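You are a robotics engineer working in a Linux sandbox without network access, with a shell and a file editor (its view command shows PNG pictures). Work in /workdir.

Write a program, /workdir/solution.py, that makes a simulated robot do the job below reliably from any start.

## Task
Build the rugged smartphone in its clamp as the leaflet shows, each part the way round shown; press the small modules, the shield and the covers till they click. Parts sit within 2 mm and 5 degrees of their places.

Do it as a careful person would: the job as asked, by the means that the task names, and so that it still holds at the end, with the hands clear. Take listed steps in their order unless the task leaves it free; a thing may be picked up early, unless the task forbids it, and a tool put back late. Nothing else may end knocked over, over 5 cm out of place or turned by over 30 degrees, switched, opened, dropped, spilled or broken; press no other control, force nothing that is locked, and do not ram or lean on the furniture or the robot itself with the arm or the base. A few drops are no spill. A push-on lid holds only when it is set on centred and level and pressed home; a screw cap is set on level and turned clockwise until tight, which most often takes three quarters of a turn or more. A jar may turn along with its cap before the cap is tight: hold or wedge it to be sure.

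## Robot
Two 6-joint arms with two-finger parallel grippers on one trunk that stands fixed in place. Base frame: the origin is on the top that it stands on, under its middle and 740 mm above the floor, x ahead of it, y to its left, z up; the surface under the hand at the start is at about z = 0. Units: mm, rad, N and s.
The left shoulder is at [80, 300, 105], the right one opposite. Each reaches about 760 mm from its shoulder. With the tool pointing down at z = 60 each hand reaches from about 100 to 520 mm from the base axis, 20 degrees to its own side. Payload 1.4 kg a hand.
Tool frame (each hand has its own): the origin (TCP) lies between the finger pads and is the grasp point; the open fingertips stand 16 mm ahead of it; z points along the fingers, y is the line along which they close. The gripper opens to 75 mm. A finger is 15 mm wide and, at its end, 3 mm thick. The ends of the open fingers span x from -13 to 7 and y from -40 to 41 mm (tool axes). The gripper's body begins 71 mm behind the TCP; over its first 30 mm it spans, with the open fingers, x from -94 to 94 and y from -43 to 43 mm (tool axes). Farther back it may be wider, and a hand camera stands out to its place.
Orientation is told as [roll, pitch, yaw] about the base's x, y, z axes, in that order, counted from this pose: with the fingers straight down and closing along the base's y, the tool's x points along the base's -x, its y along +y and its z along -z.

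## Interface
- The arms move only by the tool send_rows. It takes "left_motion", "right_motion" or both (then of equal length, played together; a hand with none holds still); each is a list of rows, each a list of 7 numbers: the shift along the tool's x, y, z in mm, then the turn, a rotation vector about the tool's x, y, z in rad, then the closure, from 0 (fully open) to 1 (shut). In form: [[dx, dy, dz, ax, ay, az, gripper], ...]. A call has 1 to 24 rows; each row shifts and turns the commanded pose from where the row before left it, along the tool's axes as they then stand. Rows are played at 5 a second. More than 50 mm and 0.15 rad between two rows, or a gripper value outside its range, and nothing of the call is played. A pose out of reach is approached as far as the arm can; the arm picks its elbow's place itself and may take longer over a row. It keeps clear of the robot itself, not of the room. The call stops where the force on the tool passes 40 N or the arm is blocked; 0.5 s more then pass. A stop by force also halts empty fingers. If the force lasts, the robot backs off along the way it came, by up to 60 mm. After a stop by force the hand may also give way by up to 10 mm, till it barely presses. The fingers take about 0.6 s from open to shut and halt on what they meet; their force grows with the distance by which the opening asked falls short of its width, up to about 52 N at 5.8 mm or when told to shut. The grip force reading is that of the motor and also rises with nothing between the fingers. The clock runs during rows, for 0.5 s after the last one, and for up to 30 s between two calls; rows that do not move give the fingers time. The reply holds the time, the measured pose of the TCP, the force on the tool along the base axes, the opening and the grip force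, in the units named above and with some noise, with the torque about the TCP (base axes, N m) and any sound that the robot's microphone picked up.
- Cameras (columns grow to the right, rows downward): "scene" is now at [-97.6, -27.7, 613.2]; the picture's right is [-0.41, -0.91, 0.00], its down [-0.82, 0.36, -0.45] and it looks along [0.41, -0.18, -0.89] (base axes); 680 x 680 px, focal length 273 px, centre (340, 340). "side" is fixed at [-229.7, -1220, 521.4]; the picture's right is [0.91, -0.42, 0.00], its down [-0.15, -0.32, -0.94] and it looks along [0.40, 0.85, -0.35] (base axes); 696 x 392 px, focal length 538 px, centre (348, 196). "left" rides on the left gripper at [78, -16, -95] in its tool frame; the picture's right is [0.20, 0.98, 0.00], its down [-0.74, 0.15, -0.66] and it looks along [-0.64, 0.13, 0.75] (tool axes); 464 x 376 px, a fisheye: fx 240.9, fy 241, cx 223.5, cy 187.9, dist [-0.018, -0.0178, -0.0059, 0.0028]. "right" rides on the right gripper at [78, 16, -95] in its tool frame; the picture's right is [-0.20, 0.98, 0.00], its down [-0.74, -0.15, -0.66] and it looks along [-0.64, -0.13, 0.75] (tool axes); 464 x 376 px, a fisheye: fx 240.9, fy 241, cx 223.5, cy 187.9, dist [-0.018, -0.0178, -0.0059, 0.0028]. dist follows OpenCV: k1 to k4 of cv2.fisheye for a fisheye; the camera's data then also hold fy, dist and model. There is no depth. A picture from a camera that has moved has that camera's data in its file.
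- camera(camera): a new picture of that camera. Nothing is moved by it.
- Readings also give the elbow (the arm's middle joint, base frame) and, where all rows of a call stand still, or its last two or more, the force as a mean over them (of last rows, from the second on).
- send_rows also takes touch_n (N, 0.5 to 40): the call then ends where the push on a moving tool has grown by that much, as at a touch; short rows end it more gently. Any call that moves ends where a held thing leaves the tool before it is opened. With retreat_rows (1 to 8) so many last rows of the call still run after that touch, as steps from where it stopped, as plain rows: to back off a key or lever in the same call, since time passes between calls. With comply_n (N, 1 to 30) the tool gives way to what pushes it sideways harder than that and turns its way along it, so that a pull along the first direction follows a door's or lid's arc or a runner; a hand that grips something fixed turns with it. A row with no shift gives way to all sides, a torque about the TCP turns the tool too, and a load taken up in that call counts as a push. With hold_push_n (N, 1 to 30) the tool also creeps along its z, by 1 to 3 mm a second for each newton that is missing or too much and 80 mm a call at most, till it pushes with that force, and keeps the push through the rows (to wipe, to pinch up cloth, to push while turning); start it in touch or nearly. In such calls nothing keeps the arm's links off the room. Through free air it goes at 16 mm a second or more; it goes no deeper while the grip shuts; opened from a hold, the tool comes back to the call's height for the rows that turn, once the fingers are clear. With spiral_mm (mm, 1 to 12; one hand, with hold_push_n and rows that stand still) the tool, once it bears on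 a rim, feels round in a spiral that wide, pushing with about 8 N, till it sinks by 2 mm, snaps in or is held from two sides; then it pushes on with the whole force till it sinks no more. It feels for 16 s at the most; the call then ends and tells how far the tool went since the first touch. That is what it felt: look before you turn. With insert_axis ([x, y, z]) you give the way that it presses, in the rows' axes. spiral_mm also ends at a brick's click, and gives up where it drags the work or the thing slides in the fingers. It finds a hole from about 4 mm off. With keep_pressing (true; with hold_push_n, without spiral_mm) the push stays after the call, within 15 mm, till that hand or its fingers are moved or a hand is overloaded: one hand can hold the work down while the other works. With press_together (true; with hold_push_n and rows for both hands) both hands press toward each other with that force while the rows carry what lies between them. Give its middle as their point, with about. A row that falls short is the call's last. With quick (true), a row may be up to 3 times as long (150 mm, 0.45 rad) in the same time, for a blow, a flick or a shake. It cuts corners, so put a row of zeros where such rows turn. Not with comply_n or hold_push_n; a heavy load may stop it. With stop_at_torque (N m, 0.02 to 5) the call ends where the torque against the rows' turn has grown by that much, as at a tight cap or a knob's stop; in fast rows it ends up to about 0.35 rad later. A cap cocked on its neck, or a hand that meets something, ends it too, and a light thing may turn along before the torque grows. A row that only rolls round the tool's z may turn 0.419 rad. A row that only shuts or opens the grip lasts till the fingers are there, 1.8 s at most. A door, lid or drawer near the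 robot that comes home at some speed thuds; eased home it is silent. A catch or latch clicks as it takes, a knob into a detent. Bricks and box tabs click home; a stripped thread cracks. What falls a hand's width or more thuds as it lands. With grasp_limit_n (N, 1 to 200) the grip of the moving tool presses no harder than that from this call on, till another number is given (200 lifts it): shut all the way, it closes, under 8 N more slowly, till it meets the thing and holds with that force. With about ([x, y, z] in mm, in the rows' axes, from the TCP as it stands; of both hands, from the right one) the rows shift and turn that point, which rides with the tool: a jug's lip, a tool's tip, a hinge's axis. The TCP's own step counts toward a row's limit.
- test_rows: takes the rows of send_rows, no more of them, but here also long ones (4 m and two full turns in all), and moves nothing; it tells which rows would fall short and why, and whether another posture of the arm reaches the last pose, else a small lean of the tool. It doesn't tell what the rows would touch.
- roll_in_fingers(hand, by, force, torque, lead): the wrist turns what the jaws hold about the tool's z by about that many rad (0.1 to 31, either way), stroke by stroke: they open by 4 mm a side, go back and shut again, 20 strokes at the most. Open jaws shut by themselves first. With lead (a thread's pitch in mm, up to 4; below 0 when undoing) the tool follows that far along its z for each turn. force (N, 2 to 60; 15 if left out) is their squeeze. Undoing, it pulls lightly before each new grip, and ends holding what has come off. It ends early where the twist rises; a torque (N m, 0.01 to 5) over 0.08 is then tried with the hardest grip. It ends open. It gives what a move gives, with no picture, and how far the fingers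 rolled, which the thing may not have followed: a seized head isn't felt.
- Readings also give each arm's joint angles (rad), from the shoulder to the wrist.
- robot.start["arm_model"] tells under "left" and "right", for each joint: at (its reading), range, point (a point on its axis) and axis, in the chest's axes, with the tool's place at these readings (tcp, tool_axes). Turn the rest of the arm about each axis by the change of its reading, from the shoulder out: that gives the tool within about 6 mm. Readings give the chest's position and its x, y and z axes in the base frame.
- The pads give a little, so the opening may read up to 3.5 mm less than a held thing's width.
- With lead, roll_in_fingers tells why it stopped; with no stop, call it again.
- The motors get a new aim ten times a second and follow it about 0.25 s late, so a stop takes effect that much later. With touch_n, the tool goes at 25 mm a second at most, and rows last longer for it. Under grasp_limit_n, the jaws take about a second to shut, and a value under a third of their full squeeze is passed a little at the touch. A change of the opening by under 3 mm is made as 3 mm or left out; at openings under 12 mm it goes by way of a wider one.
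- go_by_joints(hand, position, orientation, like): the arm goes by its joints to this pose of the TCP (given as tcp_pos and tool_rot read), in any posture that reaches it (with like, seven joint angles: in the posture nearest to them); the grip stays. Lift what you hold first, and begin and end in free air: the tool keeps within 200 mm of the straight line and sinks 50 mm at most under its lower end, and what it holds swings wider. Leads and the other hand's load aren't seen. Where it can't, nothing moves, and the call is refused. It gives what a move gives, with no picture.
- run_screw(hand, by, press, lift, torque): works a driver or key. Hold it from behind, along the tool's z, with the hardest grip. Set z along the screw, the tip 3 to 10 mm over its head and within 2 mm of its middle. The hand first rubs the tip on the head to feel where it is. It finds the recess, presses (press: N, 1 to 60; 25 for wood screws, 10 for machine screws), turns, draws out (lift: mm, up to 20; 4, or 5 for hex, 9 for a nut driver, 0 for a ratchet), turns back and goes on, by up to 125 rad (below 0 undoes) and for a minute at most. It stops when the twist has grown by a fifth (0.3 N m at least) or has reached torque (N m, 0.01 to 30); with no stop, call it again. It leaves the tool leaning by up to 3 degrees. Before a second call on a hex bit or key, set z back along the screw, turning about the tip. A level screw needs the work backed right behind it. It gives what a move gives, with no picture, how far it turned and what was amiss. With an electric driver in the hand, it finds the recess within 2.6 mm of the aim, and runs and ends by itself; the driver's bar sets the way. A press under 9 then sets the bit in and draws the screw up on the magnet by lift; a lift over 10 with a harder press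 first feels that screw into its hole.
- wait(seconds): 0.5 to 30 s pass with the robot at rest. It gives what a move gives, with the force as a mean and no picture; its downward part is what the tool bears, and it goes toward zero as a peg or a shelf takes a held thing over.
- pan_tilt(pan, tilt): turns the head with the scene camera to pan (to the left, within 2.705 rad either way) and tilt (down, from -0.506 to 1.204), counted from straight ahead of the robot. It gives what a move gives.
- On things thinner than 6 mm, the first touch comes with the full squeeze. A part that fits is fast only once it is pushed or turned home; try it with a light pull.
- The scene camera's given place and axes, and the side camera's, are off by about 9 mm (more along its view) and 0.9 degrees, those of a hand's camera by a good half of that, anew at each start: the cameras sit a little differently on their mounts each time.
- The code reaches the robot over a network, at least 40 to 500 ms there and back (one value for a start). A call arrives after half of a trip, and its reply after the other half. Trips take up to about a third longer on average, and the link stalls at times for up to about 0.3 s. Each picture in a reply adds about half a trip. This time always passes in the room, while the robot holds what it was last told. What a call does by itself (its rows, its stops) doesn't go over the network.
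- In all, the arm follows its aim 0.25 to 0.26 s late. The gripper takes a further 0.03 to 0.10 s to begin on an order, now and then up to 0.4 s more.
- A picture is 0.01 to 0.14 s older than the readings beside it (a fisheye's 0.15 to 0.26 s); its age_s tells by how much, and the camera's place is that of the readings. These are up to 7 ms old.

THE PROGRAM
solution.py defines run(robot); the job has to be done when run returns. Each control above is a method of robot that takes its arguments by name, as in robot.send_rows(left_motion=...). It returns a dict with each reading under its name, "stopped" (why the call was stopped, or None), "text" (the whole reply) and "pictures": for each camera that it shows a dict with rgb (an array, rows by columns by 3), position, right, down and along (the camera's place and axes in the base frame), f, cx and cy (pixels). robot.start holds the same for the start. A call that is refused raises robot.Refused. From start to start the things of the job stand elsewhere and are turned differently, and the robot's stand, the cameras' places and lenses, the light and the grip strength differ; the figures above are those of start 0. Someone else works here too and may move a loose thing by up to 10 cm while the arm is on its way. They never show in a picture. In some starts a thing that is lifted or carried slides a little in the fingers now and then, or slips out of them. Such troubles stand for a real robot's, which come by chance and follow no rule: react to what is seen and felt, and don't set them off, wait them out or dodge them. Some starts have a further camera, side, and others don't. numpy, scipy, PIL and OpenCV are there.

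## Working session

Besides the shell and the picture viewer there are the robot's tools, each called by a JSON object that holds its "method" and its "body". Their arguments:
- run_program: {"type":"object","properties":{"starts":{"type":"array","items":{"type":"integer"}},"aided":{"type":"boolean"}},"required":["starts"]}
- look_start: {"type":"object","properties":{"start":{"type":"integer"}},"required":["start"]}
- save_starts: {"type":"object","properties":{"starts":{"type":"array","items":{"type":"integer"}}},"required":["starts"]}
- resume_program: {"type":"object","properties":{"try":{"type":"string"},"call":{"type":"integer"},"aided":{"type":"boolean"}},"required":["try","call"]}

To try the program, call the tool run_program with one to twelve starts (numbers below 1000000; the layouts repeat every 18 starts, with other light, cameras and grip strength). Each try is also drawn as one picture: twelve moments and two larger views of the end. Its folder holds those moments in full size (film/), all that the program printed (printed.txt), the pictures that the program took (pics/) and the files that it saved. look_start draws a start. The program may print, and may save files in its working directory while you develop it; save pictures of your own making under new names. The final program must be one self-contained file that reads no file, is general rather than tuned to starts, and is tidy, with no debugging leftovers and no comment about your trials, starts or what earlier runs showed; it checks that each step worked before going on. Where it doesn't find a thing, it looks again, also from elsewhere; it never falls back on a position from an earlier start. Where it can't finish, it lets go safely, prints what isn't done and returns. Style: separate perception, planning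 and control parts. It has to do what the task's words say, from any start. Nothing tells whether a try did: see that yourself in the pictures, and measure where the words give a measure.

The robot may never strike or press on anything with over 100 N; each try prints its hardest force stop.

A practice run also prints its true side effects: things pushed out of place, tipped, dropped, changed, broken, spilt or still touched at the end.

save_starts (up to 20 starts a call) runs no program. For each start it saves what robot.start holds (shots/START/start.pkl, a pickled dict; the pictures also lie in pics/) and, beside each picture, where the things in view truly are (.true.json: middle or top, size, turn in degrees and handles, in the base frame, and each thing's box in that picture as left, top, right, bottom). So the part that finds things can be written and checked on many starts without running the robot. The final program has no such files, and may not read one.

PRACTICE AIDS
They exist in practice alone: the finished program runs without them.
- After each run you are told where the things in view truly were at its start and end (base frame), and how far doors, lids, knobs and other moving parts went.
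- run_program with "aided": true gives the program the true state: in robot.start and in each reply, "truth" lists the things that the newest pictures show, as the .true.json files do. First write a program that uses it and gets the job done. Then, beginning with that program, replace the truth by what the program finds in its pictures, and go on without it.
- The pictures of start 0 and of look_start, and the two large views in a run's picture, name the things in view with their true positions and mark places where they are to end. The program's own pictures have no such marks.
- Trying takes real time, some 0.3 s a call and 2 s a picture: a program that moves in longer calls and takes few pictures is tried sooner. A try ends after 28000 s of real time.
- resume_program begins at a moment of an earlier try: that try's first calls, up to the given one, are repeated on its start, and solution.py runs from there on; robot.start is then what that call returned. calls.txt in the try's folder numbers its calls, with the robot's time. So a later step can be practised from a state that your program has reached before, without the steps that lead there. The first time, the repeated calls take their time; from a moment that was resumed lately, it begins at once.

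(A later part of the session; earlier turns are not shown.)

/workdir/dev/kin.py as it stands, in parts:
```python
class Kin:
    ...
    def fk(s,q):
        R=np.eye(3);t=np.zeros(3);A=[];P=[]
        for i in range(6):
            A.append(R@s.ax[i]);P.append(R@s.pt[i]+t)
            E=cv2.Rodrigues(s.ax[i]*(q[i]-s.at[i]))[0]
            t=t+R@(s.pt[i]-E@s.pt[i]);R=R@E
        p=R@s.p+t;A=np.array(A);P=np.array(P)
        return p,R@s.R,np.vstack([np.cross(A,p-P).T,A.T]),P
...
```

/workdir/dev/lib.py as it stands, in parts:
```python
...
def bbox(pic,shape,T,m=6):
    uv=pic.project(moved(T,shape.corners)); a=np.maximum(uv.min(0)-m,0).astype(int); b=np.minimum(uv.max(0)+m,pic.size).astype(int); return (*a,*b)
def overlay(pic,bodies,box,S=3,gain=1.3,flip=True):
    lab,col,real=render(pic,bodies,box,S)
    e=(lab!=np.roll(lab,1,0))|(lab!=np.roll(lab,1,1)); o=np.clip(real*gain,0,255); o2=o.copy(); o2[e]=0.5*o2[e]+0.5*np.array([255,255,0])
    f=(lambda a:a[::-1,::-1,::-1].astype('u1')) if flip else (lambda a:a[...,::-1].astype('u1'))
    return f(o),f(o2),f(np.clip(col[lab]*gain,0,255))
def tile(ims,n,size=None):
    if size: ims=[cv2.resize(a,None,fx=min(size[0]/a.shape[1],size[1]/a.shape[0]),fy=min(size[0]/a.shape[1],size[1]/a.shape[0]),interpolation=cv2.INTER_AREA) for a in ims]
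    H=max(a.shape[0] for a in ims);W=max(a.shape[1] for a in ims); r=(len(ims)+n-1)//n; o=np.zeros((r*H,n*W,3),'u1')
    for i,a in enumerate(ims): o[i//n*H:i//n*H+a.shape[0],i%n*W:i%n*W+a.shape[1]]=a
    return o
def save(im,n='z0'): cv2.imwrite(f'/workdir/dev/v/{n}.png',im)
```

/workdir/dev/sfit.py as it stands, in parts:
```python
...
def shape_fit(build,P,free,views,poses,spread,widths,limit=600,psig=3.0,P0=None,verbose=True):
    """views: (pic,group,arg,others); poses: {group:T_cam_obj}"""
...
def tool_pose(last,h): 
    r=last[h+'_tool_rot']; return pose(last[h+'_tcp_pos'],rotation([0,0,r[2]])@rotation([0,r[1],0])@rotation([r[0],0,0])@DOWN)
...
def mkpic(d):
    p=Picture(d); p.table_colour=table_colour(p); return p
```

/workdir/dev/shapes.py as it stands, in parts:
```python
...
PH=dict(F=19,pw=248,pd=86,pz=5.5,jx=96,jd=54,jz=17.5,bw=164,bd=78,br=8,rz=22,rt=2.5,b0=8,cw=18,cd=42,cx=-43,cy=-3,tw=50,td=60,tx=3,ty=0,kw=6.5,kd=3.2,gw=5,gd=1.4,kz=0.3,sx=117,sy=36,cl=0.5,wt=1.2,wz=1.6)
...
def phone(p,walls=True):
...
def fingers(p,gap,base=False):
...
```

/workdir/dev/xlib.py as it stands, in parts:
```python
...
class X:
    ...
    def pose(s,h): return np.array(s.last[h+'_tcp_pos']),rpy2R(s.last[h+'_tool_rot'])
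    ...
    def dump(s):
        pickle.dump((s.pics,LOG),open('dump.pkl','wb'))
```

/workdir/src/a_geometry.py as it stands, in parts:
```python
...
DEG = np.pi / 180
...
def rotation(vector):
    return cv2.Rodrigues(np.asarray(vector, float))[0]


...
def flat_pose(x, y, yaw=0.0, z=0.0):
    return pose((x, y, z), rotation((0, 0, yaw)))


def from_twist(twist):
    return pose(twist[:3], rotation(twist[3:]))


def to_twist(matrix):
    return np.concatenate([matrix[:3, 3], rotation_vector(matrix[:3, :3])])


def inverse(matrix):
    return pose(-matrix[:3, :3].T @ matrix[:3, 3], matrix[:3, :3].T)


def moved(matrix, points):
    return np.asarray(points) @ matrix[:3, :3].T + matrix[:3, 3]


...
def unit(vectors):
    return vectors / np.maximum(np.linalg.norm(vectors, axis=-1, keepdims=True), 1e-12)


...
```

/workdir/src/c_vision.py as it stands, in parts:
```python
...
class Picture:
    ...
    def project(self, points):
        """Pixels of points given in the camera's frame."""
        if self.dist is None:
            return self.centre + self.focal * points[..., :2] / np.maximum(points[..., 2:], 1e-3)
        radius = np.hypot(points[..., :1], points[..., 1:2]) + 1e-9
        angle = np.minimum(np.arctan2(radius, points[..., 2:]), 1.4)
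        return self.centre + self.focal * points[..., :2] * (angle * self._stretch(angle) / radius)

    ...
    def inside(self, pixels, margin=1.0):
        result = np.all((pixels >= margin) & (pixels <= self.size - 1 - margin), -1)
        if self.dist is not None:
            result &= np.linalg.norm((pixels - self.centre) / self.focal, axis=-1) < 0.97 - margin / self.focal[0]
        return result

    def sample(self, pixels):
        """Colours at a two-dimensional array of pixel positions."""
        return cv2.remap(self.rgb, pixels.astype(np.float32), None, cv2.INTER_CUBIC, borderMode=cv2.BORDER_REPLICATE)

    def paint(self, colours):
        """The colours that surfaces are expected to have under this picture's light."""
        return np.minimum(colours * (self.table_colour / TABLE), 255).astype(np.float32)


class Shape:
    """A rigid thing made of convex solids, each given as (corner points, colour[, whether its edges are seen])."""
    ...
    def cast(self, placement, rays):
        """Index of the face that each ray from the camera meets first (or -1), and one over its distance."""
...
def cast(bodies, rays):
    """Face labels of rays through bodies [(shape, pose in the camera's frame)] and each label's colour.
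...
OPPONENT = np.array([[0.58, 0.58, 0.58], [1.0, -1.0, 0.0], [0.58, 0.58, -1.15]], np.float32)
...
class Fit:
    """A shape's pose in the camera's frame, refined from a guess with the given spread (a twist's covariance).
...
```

View /workdir/dev/v/z0.png

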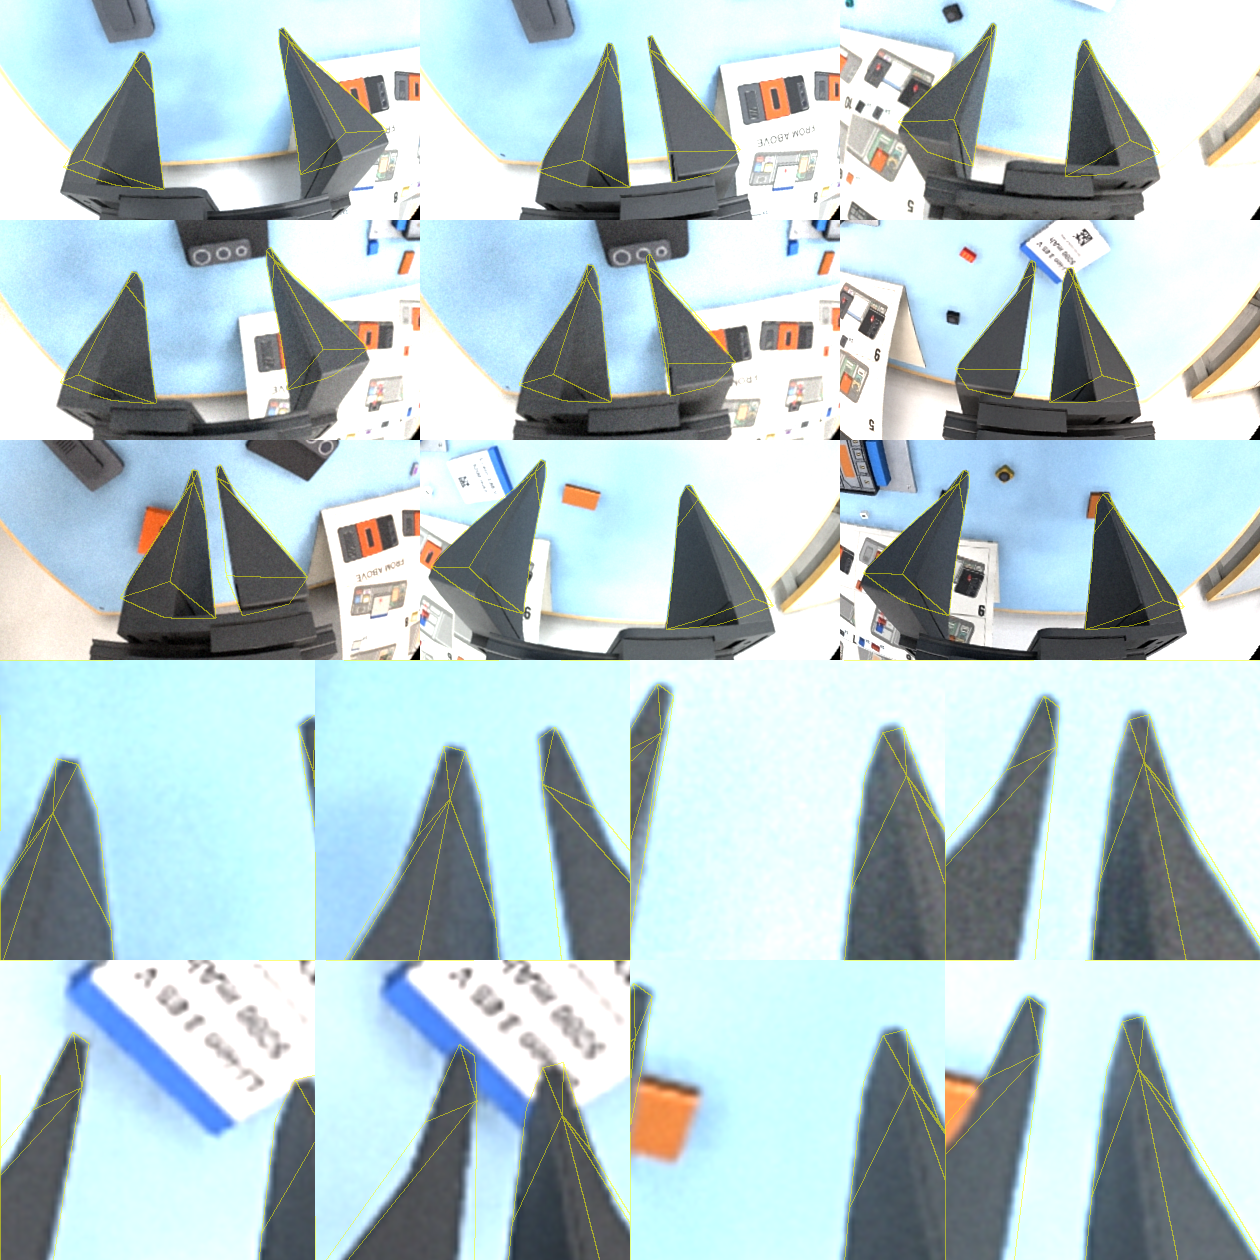

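```bash
cd /workdir; cat >> src/c_vision.py <<'E'
def log_colours(rgb):
    """Brightness and two colour differences, on a scale on which a change of the light only adds a constant."""
    return np.log(np.maximum(rgb, 0).astype(np.float32) + 12) @ (OPPONENT.T * np.float32([0.8, 1.5, 1.5]))


def detail(image, valid, width):
    """What is left of a picture once its slow changes are taken out; zero where it is not valid."""
    weight = valid.astype(np.float32)[..., None]
    slow = cv2.GaussianBlur(image * weight, (0, 0), width) / (cv2.GaussianBlur(weight, (0, 0), width)[..., None] + 1e-3)
    return (image - slow) * weight


def grid(half_width, half_depth, cell, height):
    x, y = np.meshgrid(*(np.arange(-round(half / cell), round(half / cell) + 1) * cell for half in (half_width, half_depth)))
    return np.stack([x, y, np.full_like(x, height)], -1)


def search(picture, shape, guess, radius, turns, cell, height, others=()):
    """Slide and turn a shape in its own plane, around a guess in the camera's frame.

    Gives (likeness, pose) for each turn, the best first."""
    half = np.max([np.abs(shape.corners @ rotation((0, 0, turn)).T).max(0) for turn in turns], 0)[:2] + 3 * cell
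    margin = int(np.ceil(radius / cell))
    points = moved(guess, grid(*(half + margin * cell), cell, height))
    pixels = picture.project(points)
    valid = picture.inside(pixels) & (cast(others, unit(points))[0] == 0)
    width = max(2.5, 0.12 * half.min() / cell + 1)
    image = detail(cv2.GaussianBlur(log_colours(picture.sample(pixels)), (0, 0), 0.6), valid, width)
    rays = unit(points[margin:points.shape[0] - margin, margin:points.shape[1] - margin])
    found = []
    for turn in turns:
        labels, colours = cast([(shape, guess @ flat_pose(0, 0, turn))], rays)
        model = cv2.GaussianBlur(log_colours(picture.paint(colours))[labels], (0, 0), 0.8)
        cover = cv2.dilate(np.float32(labels > 0), np.ones((5, 5)))
        model = detail(model, np.ones_like(cover), width) * cover[..., None]
        power = (model ** 2).sum(2)
        likeness = cv2.matchTemplate(image, model, cv2.TM_CCORR) / np.sqrt(
            (np.maximum(cv2.matchTemplate((image ** 2).sum(2), cover, cv2.TM_CCORR), 0) + 0.05 * power.sum())
            * (np.maximum(cv2.matchTemplate(np.float32(valid), power, cv2.TM_CCORR), 0) + 0.1 * power.sum()) + 1e-9)
        row, column = np.unravel_index(likeness.argmax(), likeness.shape)
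        found.append((float(likeness[row, column]), guess @ flat_pose((column - margin) * cell, (row - margin) * cell, turn)))
    return sorted(found, key=lambda item: -item[0])


E
cat > dev/t.py <<'E'
exec(open('dev/lib.py').read());exec(open('dev/shapes.py').read());exec(open('dev/sfit.py').read())
FP,fposes=pickle.load(open('dev/fing2.pkl','rb')); fs=Shape(fingers(FP,75)); sh=Shape(phone(PH,0))
out=[];ims=[]
for s in (1,6,13,17):
    p,L=pickle.load(open(f'runs/006_start{s}/dump.pkl','rb')); P,st=pickle.load(open(f'runs/006_start{s}/start.pkl','rb')); sup=[]
    for t,h,r,l in p:
        if t!='phone': continue
        pic=mkpic(r['pictures'][h]); oth=[(fs,fposes[(s,h)])]; t0=time.time()
        sc,T=search(pic,sh,inverse(pic.pose)@P,40,np.arange(-6,7,3)*DEG,2.0,19,oth)[0]; t1=time.time()
        c=inverse(T)[:3,3]; 
        f=Fit(pic,sh,T,[8,8,10,.05,.05,.05],oth,(10,6,3,2,1.5)); sup.append(int(f.support*100))
        out.append((s,h,pic,l,f.pose,f.support,f.count,oth,f.information))
        if s==6 and len(out)%5==0: ims.append(overlay(pic,[(sh,f.pose)],(0,0,464,260),1,1.3)[1])
    print(s,sup,t1-t0,time.time()-t1)
save(tile(ims[:9],3)); pickle.dump(out,open('dev/ph.pkl','wb'))
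E
time python3 dev/t.py
```

```text
1 [39, 44, 48, 50, 55, 47, 37, 53, 50, 68, 57, 47, 58, 56, 37, 56, 59, 43, 49, 35, 60, 52, 36, 56, 54, 58, 64, 49, 52, 47, 54, 56, 53, 47, 47, 49, 61, 57, 58, 49, 62, 47, 56, 59, 48, 49, 48, 54, 57, 57, 55, 46] 0.03591513633728027 0.0704350471496582
6 [42, 45, 47, 47, 55, 50, 53, 67, 60, 50, 60, 56, 31, 56, 48, 42, 54, 43, 52, 49, 61, 51, 27, 53, 51, 55, 67, 48, 49, 42, 52, 46, 48, 54, 50, 47, 48, 45, 59, 60, 29, 58, 55, 57, 45, 60, 62, 52, 57, 61, 52, 53] 0.04205060005187988 0.07487893104553223
13 [56, 54, 47, 50, 58, 52, 53, 54, 54, 71, 57, 44, 65, 57, 41, 29, 58, 51, 50, 55, 50, 50, 33, 51, 36, 48, 59, 65, 55, 58, 47, 51, 39, 44, 54, 53, 57, 45, 48, 48, 61, 61, 57, 41, 57, 59, 61, 46, 59, 61, 46, 55] 0.03786349296569824 0.07922673225402832
17 [50, 53, 53, 45, 57, 55, 50, 39, 49, 42, 60, 39, 48, 42, 48, 62, 56, 57, 60, 52, 55, 46, 62, 56, 55, 56, 58, 51, 48, 47, 44, 47, 39, 51, 45, 46, 49, 55, 56, 36, 53, 62, 58, 53, 50, 58, 40, 56, 46, 59, 57, 51] 0.03918719291687012 0.07607841491699219
real	0m24.969s
user	0m47.467s
sys	0m1.084s
```

View /workdir/dev/v/z0.png

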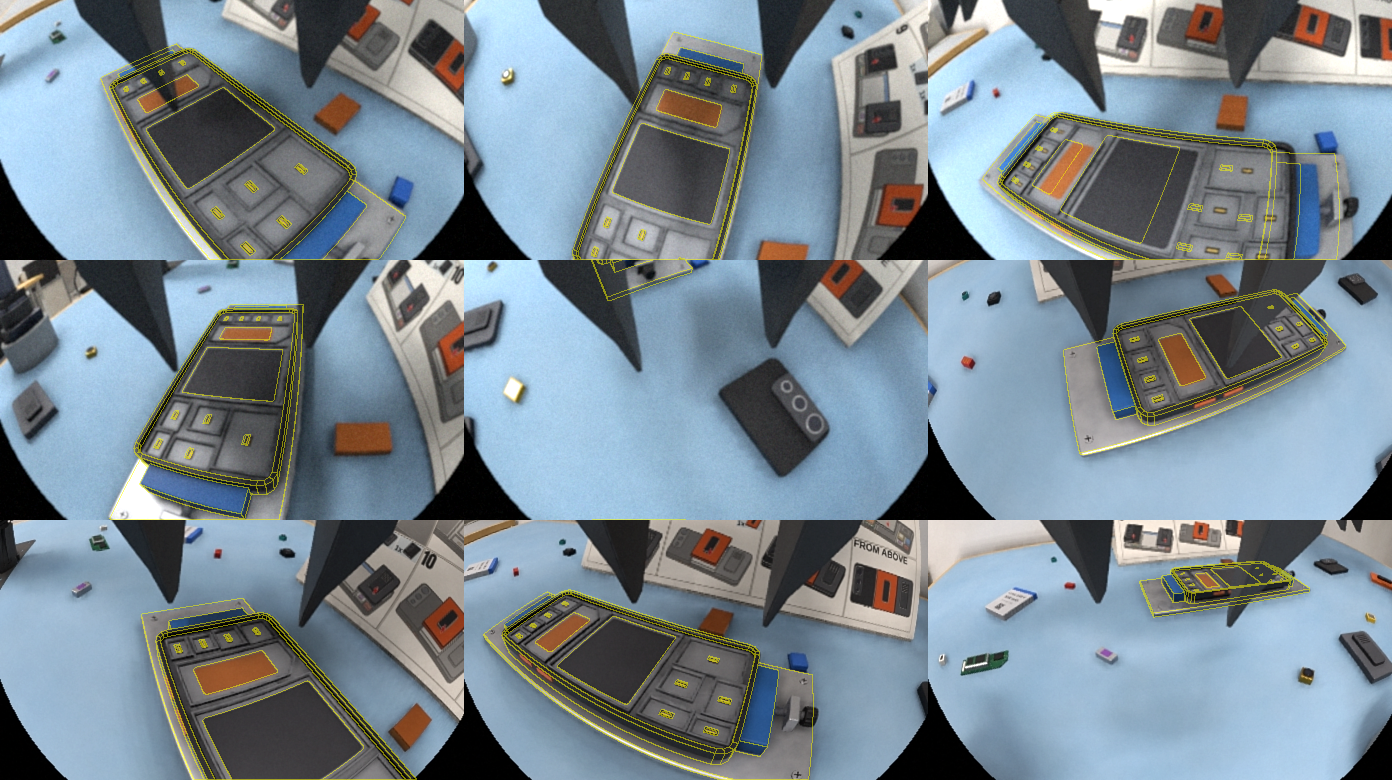

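```bash
cd /workdir; export OMP_NUM_THREADS=1 OPENBLAS_NUM_THREADS=1; cat > dev/t.py <<'E'
exec(open('dev/lib.py').read());exec(open('dev/shapes.py').read());exec(open('dev/sfit.py').read())
out=pickle.load(open('dev/ph.pkl','rb'))
good=[o for o in out if o[5]>0.47 and np.linalg.norm(o[4][:3,3])<230 and o[6]>300]; print(len(good))
good=good[::2]
views=[(o[2],i,0,o[7]) for i,o in enumerate(good)]; poses={i:o[4] for i,o in enumerate(good)}
P=dict(PH,**{f'{a}{i}':0 for a in 'xy' for i in range(9)})
free=[k for k in P if k not in ('F','x0','y0','x6','y6','sx','sy','cl','wt','wz','kz')]
P,poses=shape_fit(lambda p,a:phone(p,0),P,free,views,poses,[5,5,5,.05,.05,.05],[1.5,1,1,.7,.5,.5],limit=900)
P,poses=shape_fit(lambda p,a:phone(p,2),P,['cl','wt','wz'],views,poses,[5,5,5,.05,.05,.05],[1,.7,.5,.5],limit=2000)
pickle.dump((P,views,poses),open('dev/ph2.pkl','wb'))
sh=Shape(phone(P,1)); ims=[]
d=[(np.linalg.norm(poses[i][:3,3]),i) for i in poses if good[i][:2] in ((1,'right'),(6,'left'),(13,'right'),(13,'left'),(17,'left')) and inverse(poses[i])[2,3]<125]
print(sorted(d))
for _,i in sorted(d)[:4]:
    pic=views[i][0]; ims.append(overlay(pic,[(sh,poses[i])],bbox(pic,sh,poses[i]),3,1.6)[0])
save(tile(ims,2,(760,560)))
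E
time python3 dev/t.py
```

```text
98
rms 0.336 pw=246.19(0.18) pd=87.02(0.07) pz=7.01(0.04) jx=96.52(0.06) jd=54.02(0.06) jz=18.64(0.04) bw=165.25(0.11) bd=78.60(0.06) br=8.08(0.04) rz=22.75(0.02) rt=3.16(0.01) b0=7.55(0.09) cw=17.89(0.03) cd=42.04(0.06) cx=-43.11(0.04) cy=-3.05(0.03) tw=49.91(0.04) td=60.10(0.05) tx=3.12(0.02) ty=-0.04(0.02) kw=6.66(0.06) kd=3.84(0.04) gw=3.71(0.07) gd=1.74(0.06) x1=-0.20(0.08) x2=-0.18(0.08) x3=-0.17(0.09) x4=0.39(0.07) x5=0.27(0.06) x7=0.19(0.07) x8=0.30(0.08) y1=-0.02(0.05) y2=-0.11(0.05) y3=-0.19(0.07) y4=0.05(0.05) y5=-0.13(0.05) y7=-0.26(0.06) y8=-0.27(0.06)
rms 0.348 cl=0.37(0.01) wt=1.44(0.01) wz=1.52(0.01)
[(np.float64(140.57253223697992), 25), (np.float64(160.28676611681624), 26)]
real	0m38.953s
user	0m35.638s
sys	0m3.300s
```

View /workdir/dev/v/z0.png

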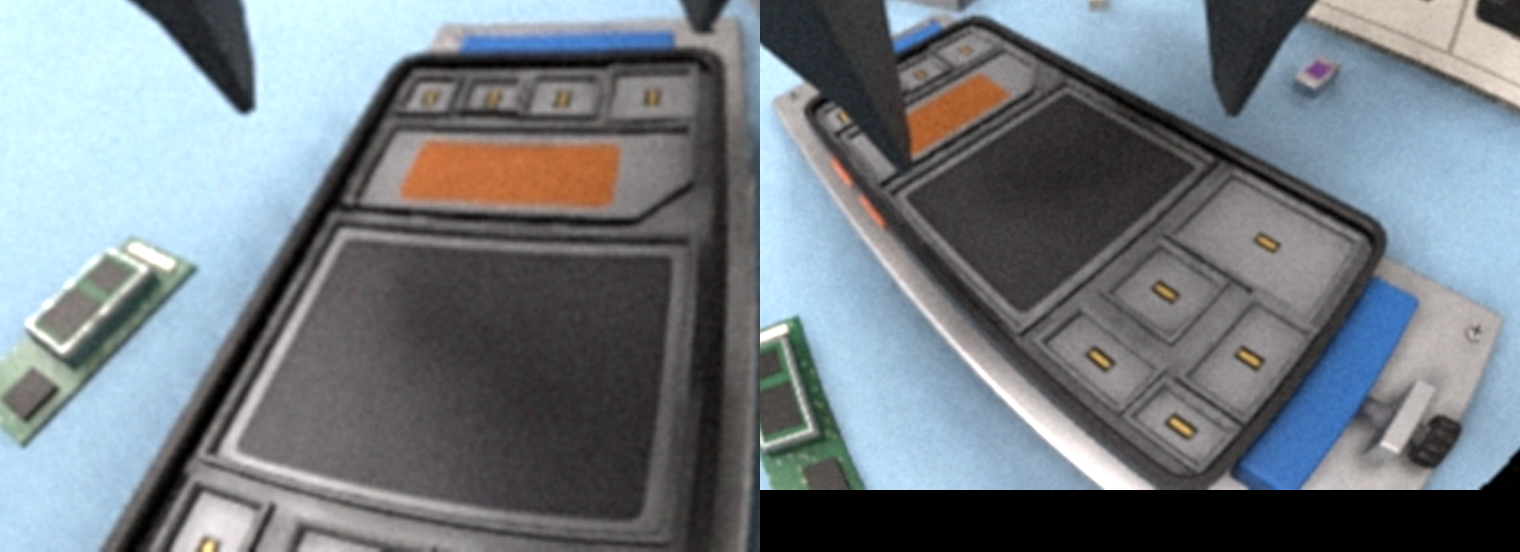

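```bash
cd /workdir; export OMP_NUM_THREADS=1 OPENBLAS_NUM_THREADS=1; cat > dev/t2.py <<'E'
exec(open('dev/lib.py').read());exec(open('dev/shapes.py').read());exec(open('dev/sfit.py').read())
out=pickle.load(open('dev/ph.pkl','rb')); P,_,_=pickle.load(open('dev/ph2.pkl','rb'))
P.update({f'{a}{i}':0 for a in 'xy' for i in range(9)}); sh=Shape(phone(P,1)); res=[]
for s,h,pic,l,T,sup,cnt,oth,_ in out:
    f=Fit(pic,sh,T,[8,8,10,.05,.05,.05],oth,(3,2,1.5,1.5),900)
    if f.support>0.5 and f.count>200: res.append((s,h,pic.pose,l,f.pose,f.information,f.support))
print(len(res),np.percentile([r[-1] for r in res],[10,50,90])); pickle.dump(res,open('dev/ph3.pkl','wb'))
E
python3 dev/t2.py
cat > dev/t.py <<'E'
exec(open('dev/lib.py').read());exec(open('dev/sfit.py').read());exec(open('dev/xlib.py').read());exec(open('dev/kin.py').read())
from scipy.optimize import least_squares
res=pickle.load(open('dev/ph3.pkl','rb'))
def screws(k,q):
    p,R,J,P=k.fk(q); A=J[3:].T
    pts=[(P[1]+P[2])/2,(P[2]+P[3])/2,P[3]*.5+P[4]*.5,p-R[:,2]*110]; m=[1.4,1.1,0.8,0.8]; first=[1,2,3,5]
    tau=np.array([sum(mm*9.81e-3*np.cross(c-P[i],[0,0,-1])@A[i] for c,mm,f in zip(pts,m,first) if f>=i) for i in range(6)])
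    return A,P,tau
for s in (1,6,13,17):
    Pp,st=pickle.load(open(f'runs/006_start{s}/start.pkl','rb')); K={h:Kin(st,h) for h in ('left','right')}
    V=[(h,Tc,*screws(K[h],np.array(l[h+'_joint angles'])[[0,1,3,4,5,6]]),T,np.linalg.cholesky(np.linalg.inv(np.linalg.inv(H+1e-6*np.eye(6))+np.diag([.2,.2,.2,.001,.001,.001])**2)).T,l) for ss,h,Tc,l,T,H,_ in res if ss==s]
    def model(x,v):
        h,Tc,A,P,tau=v[:5]; y=x[5:23] if h=='left' else x[23:41]; dq=y[:6]+y[6:12]*tau; M=np.eye(4)
        for i in range(6):
            E=rotation(A[i]*dq[i]); M=M@pose(P[i]-E@P[i],E)
        return M@Tc@from_twist(y[12:18])
    def errs(x):
        W=flat_pose(Pp[0,3]+x[0],Pp[1,3]+x[1],-np.pi/2+x[2],x[3]); E=[]
        for v in V:
            T=v[5].copy(); T[:3,3]*=1+x[4]; E.append(to_twist(inverse(T)@inverse(model(x,v))@W))
        return np.array(E)
    sig=np.r_[30,30,.1,5,.01,np.tile(np.r_[[.04]*6,[.005]*3,[.02]*3,5,5,5,.01,.01,.01],2)]
    r=least_squares(lambda x:np.r_[np.concatenate([v[6]@e for v,e in zip(V,errs(x*sig))]),x],np.zeros(41),loss='soft_l1',f_scale=2)
    x=r.x*sig; E=errs(x); near=np.array([np.linalg.norm(v[5][:3,3])<230 for v in V])
    print(s,'phone',x[:4],'scale %.4f'%x[4],'rms near',E[near].std(0)*[1,1,1,57,57,57],'far',E[~near].std(0)*[1,1,1,57,57,57])
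    for o,h in ((5,'left'),(23,'right')):
        y=x[o:o+18]; v=[v for v in V if v[0]==h][0]; M=inverse(tool_pose(v[7],h))@v[1]@from_twist(y[12:18])
        print('   off',y[:6]/DEG,'comp',y[6:12]/DEG,'mount',M[:3,3],y[15:]/DEG)
print(np.array([v[4] for v in V]).mean(0),np.array([v[4] for v in V]).std(0))
E
time python3 dev/t.py
```

```text
180 [0.53 0.59 0.68]
1 phone [-8.48 -9.14  0.   -0.44] scale -0.0038 rms near [0.55 0.54 0.36 0.32 0.19 0.16] far [1.86 0.76 1.05 0.52 0.16 0.22]
   off [-0.66 -0.45  0.49 -0.01 -1.96  1.69] comp [ 0.    0.06 -0.04  0.78  1.59  2.87] mount [  80.12  -13.91 -101.24] [-0.13  0.25 -0.11]
   off [ 0.01 -0.53  0.83 -0.58  1.19 -0.8 ] comp [0.   0.04 0.03 0.33 0.46 0.07] mount [ 77.22  13.26 -94.65] [ 0.36 -0.38 -0.33]
6 phone [ -8.87 -17.02  -0.01  -0.92] scale -0.0012 rms near [0.47 0.58 0.5  0.39 0.25 0.2 ] far [2.49 1.61 1.9  0.55 0.42 0.27]
   off [0.18 0.12 0.27 0.77 0.06 3.  ] comp [-0.    0.04 -0.11  0.76  1.37  2.47] mount [ 83.7  -20.13 -97.19] [ 0.51  0.05 -0.  ]
   off [-0.4   0.61 -0.85  1.24  0.97 -2.5 ] comp [ 0.    0.02  0.11  0.86  1.57 -0.19] mount [ 81.91  18.45 -97.21] [-0.14  0.23 -0.19]
13 phone [ 4.64 14.37  0.04 -0.8 ] scale 0.0009 rms near [0.57 0.62 0.39 0.42 0.22 0.17] far [1.97 1.27 0.9  0.66 0.42 0.3 ]
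   off [-2.31 -0.26  1.68  2.32  1.25 -0.19] comp [-0.    0.03 -0.22  1.09  1.47  0.79] mount [ 72.24  -9.94 -90.35] [0.09 0.27 0.13]
   off [ 1.42  0.86 -2.86 -1.87 -1.24  1.52] comp [0.   0.   0.35 0.58 1.16 0.13] mount [ 71.64  15.02 -94.95] [ 0.44 -0.45 -0.13]
17 phone [ 12.81 -24.53  -0.02  -6.2 ] scale 0.0091 rms near [0.59 0.52 0.46 0.3  0.38 0.17] far [1.12 0.75 1.24 0.42 0.45 0.3 ]
   off [ 1.53 -0.14  1.63 -3.7   2.28 -2.15] comp [-0.    0.02 -0.08  0.24 -0.37  0.44] mount [ 78.45 -13.48 -94.53] [-0.04  0.29  0.23]
   off [-1.34  0.33 -0.99 -0.83  0.15  2.58] comp [0.   0.02 0.31 0.26 1.42 0.32] mount [ 74.28  17.26 -92.81] [ 0.09 -0.   -0.12]
[ 0.    8.63  5.38  0.11 -0.04 -0.  ] [0.   2.74 0.14 0.15 0.18 0.03]
real	0m11.981s
user	0m11.882s
sys	0m0.052s
```

```bash
cd /workdir; export OMP_NUM_THREADS=1 OPENBLAS_NUM_THREADS=1; cat > dev/t.py <<'E'
exec(open('dev/lib.py').read());exec(open('dev/sfit.py').read());exec(open('dev/xlib.py').read());exec(open('dev/kin.py').read())
from scipy.optimize import least_squares
res=pickle.load(open('dev/ph3.pkl','rb')); I6=[0,1,3,4,5,6]
def screws(k,q):
    p,R,J,P=k.fk(q); A=J[3:].T
    pts=[(P[1]+P[2])/2,(P[2]+P[3])/2,P[3]*.5+P[4]*.5,p-R[:,2]*110+R[:,0]*5]; m=[1.4,1.1,0.8,0.8]; first=[1,2,3,5]
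    tau=np.array([sum(mm*9.81e-3*np.cross(c-P[i],[0,0,-1])@A[i] for c,mm,f in zip(pts,m,first) if f>=i) for i in range(6)])
    return A,P,tau
for s in (1,6,13,17):
    Pp,st=pickle.load(open(f'runs/006_start{s}/start.pkl','rb')); K={h:Kin(st,h) for h in ('left','right')}
    _,L=pickle.load(open(f'runs/006_start{s}/dump.pkl','rb')); ts=[l[3]['t'] for l in L]
    def dirs(l,h):
        i=ts.index(l['t']); return np.tanh((np.array(l[h+'_joint angles'])-L[i-2][3][h+'_joint angles'])[I6]/0.03)
    V=[(h,Tc,*screws(K[h],np.array(l[h+'_joint angles'])[I6]),T,np.linalg.cholesky(np.linalg.inv(np.linalg.inv(H+1e-6*np.eye(6))+np.diag([.2,.2,.2,.001,.001,.001])**2)).T,l,dirs(l,h)) for ss,h,Tc,l,T,H,_ in res if ss==s]
    N=27
    def model(x,v):
        h,Tc,A,P,tau=v[:5]; y=x[5:5+N] if h=='left' else x[5+N:]; dq=y[:6]+y[6:12]*tau+y[18:24]*v[8]+np.r_[0,0,0,y[24:27]*np.tanh(tau[3:]/0.04)]; M=np.eye(4)
        for i in range(6):
            E=rotation(A[i]*dq[i]); M=M@pose(P[i]-E@P[i],E)
        return M@Tc@from_twist(y[12:18])
    def errs(x):
        W=flat_pose(Pp[0,3]+x[0],Pp[1,3]+x[1],-np.pi/2+x[2],x[3]); E=[]
        for v in V:
            T=v[5].copy(); T[:3,3]*=1+x[4]; E.append(to_twist(inverse(T)@inverse(model(x,v))@W))
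        return np.array(E)
    sig=np.r_[30,30,.1,5,.001,np.tile(np.r_[[.04]*6,[.005]*3,[.02]*3,5,5,5,.01,.01,.01,[.01]*9],2)]
    r=least_squares(lambda x:np.r_[np.concatenate([v[6]@e for v,e in zip(V,errs(x*sig))]),x],np.zeros(len(sig)),loss='soft_l1',f_scale=2)
    x=r.x*sig; E=errs(x); near=np.array([np.linalg.norm(v[5][:3,3])<230 for v in V])
    print(s,'phone',x[:4],'scale %.4f'%x[4],'rms near',E[near].std(0)*[1,1,1,57,57,57],'far',E[~near].std(0)*[1,1,1,57,57,57])
    for o,h in ((5,'left'),(5+N,'right')):
        y=x[o:o+N]; v=[v for v in V if v[0]==h][0]; M=inverse(tool_pose(v[7],h))@v[1]@from_twist(y[12:18])
        print('   off',y[:6]/DEG,'comp',y[7:12]/DEG,'dir',y[18:24]/DEG,'gs',y[24:]/DEG,'mount',M[:3,3])
E
time python3 dev/t.py
```

```text
1 phone [-8.05 -8.64  0.   -1.06] scale -0.0046 rms near [0.39 0.34 0.27 0.32 0.18 0.11] far [1.85 0.68 1.06 0.5  0.17 0.21]
   off [-0.72 -0.62  0.58 -0.27 -1.95  1.75] comp [ 0.07 -0.01  0.91  1.86 -0.48] dir [-0.09 -0.03 -0.01  0.03 -0.   -0.08] gs [-0.02 -0.02  0.05] mount [  79.89  -13.89 -101.3 ]
   off [ 0.02 -0.41  1.16 -0.62  1.18 -0.79] comp [ 0.04 -0.06  0.45  0.57  0.06] dir [-0.12 -0.08 -0.03 -0.03 -0.08 -0.04] gs [ 0.01 -0.01 -0.05] mount [ 77.3   13.02 -94.08]
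6 phone [ -8.35 -16.89  -0.01  -0.31] scale -0.0020 rms near [0.27 0.39 0.39 0.36 0.24 0.16] far [2.47 1.5  1.97 0.53 0.41 0.25]
   off [ 0.17  0.   -0.45  0.78  0.09  3.  ] comp [ 0.05  0.02  0.99  1.32 -0.2 ] dir [-0.11 -0.04  0.01 -0.01 -0.01 -0.03] gs [-0.07 -0.02  0.08] mount [ 83.19 -20.55 -97.37]
   off [-0.43  0.64  0.49  1.12  1.01 -2.54] comp [ 0.03 -0.14  0.78  0.76 -0.31] dir [-0.12 -0.08 -0.02  0.02 -0.1  -0.  ] gs [0.06 0.15 0.01] mount [ 81.95  18.44 -98.04]
13 phone [ 3.95 13.46  0.04 -2.02] scale -0.0012 rms near [0.38 0.44 0.29 0.42 0.23 0.14] far [1.58 1.37 0.72 0.65 0.42 0.25]
   off [-2.09 -0.37  0.56  2.07  1.24 -0.2 ] comp [0.04 0.03 0.99 1.43 0.23] dir [-0.12 -0.06 -0.02  0.   -0.03 -0.03] gs [-0.02  0.02  0.08] mount [ 71.69 -10.27 -89.77]
   off [ 1.45  0.26 -1.74 -2.43 -1.19  1.66] comp [0.03 0.29 0.51 1.31 0.02] dir [-0.1  -0.07 -0.03  0.07 -0.08 -0.02] gs [ 0.05 -0.01 -0.03] mount [ 71.35  14.92 -94.59]
17 phone [ 13.57 -23.82  -0.02  -3.55] scale 0.0028 rms near [0.44 0.33 0.47 0.29 0.37 0.12] far [1.27 0.87 1.22 0.38 0.47 0.27]
   off [ 1.41 -0.1   0.98 -3.45  2.26 -2.21] comp [ 0.02 -0.02  0.16 -0.07  0.09] dir [-0.07 -0.03 -0.03 -0.02  0.02 -0.07] gs [-0.03 -0.06  0.  ] mount [ 77.66 -13.42 -95.34]
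   off [-1.34  0.96 -0.4  -0.58  0.16  2.51] comp [ 0.    0.07 -0.19  0.82  0.03] dir [-0.09  0.01  0.06  0.01  0.04 -0.03] gs [ 0.12 -0.01  0.03] mount [ 73.46  17.26 -94.8 ]
real	0m19.819s
user	0m19.698s
sys	0m0.102s
```

```bash
cd /workdir; export OMP_NUM_THREADS=1 OPENBLAS_NUM_THREADS=1; cat > dev/t.py <<'E'
exec(open('dev/lib.py').read());exec(open('dev/shapes.py').read());exec(open('dev/sfit.py').read())
out=pickle.load(open('dev/ph.pkl','rb')); P,_,_=pickle.load(open('dev/ph2.pkl','rb'))
P.update({f'{a}{i}':0 for a in 'xy' for i in range(9)}); sh=Shape(phone(P,1))
c=[(o[0],o[1],i,inverse(o[4])[:3,3].round(0)) for i,o in enumerate(out) if o[5]>0.47 and o[:2] in((6,'left'),(1,'right'))]
c.sort(key=lambda a:np.linalg.norm(a[3])); ims=[]
sel=[a for a in c if a[3][1]<-60][:2]+[a for a in c if abs(a[3][0])>110][:1]; print(sel)
for _,_,i,_ in sel:
    s,h,pic,l,T,sup,cnt,oth,_=out[i]; f=Fit(pic,sh,T,[8,8,10,.05,.05,.05],oth,(3,2,1.5,1.5),900)
    u=pic.project(moved(f.pose,[np.sign(inverse(f.pose)[0,3])*80,-22,15])).astype(int); b=(u[0]-75,u[1]-48,u[0]+75,u[1]+48)
    o=overlay(pic,[(sh,f.pose)]+oth,b,5,1.5); ims+=[o[0],o[1]]
save(tile(ims,2))
E
time python3 dev/t.py
```

```text
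[(6, 'left', 80, array([ 55., -63., 152.])), (1, 'right', 11, array([  14., -104.,  139.])), (6, 'left', 82, array([119., -17., 149.]))]
real	0m1.462s
user	0m0.947s
sys	0m0.500s
```

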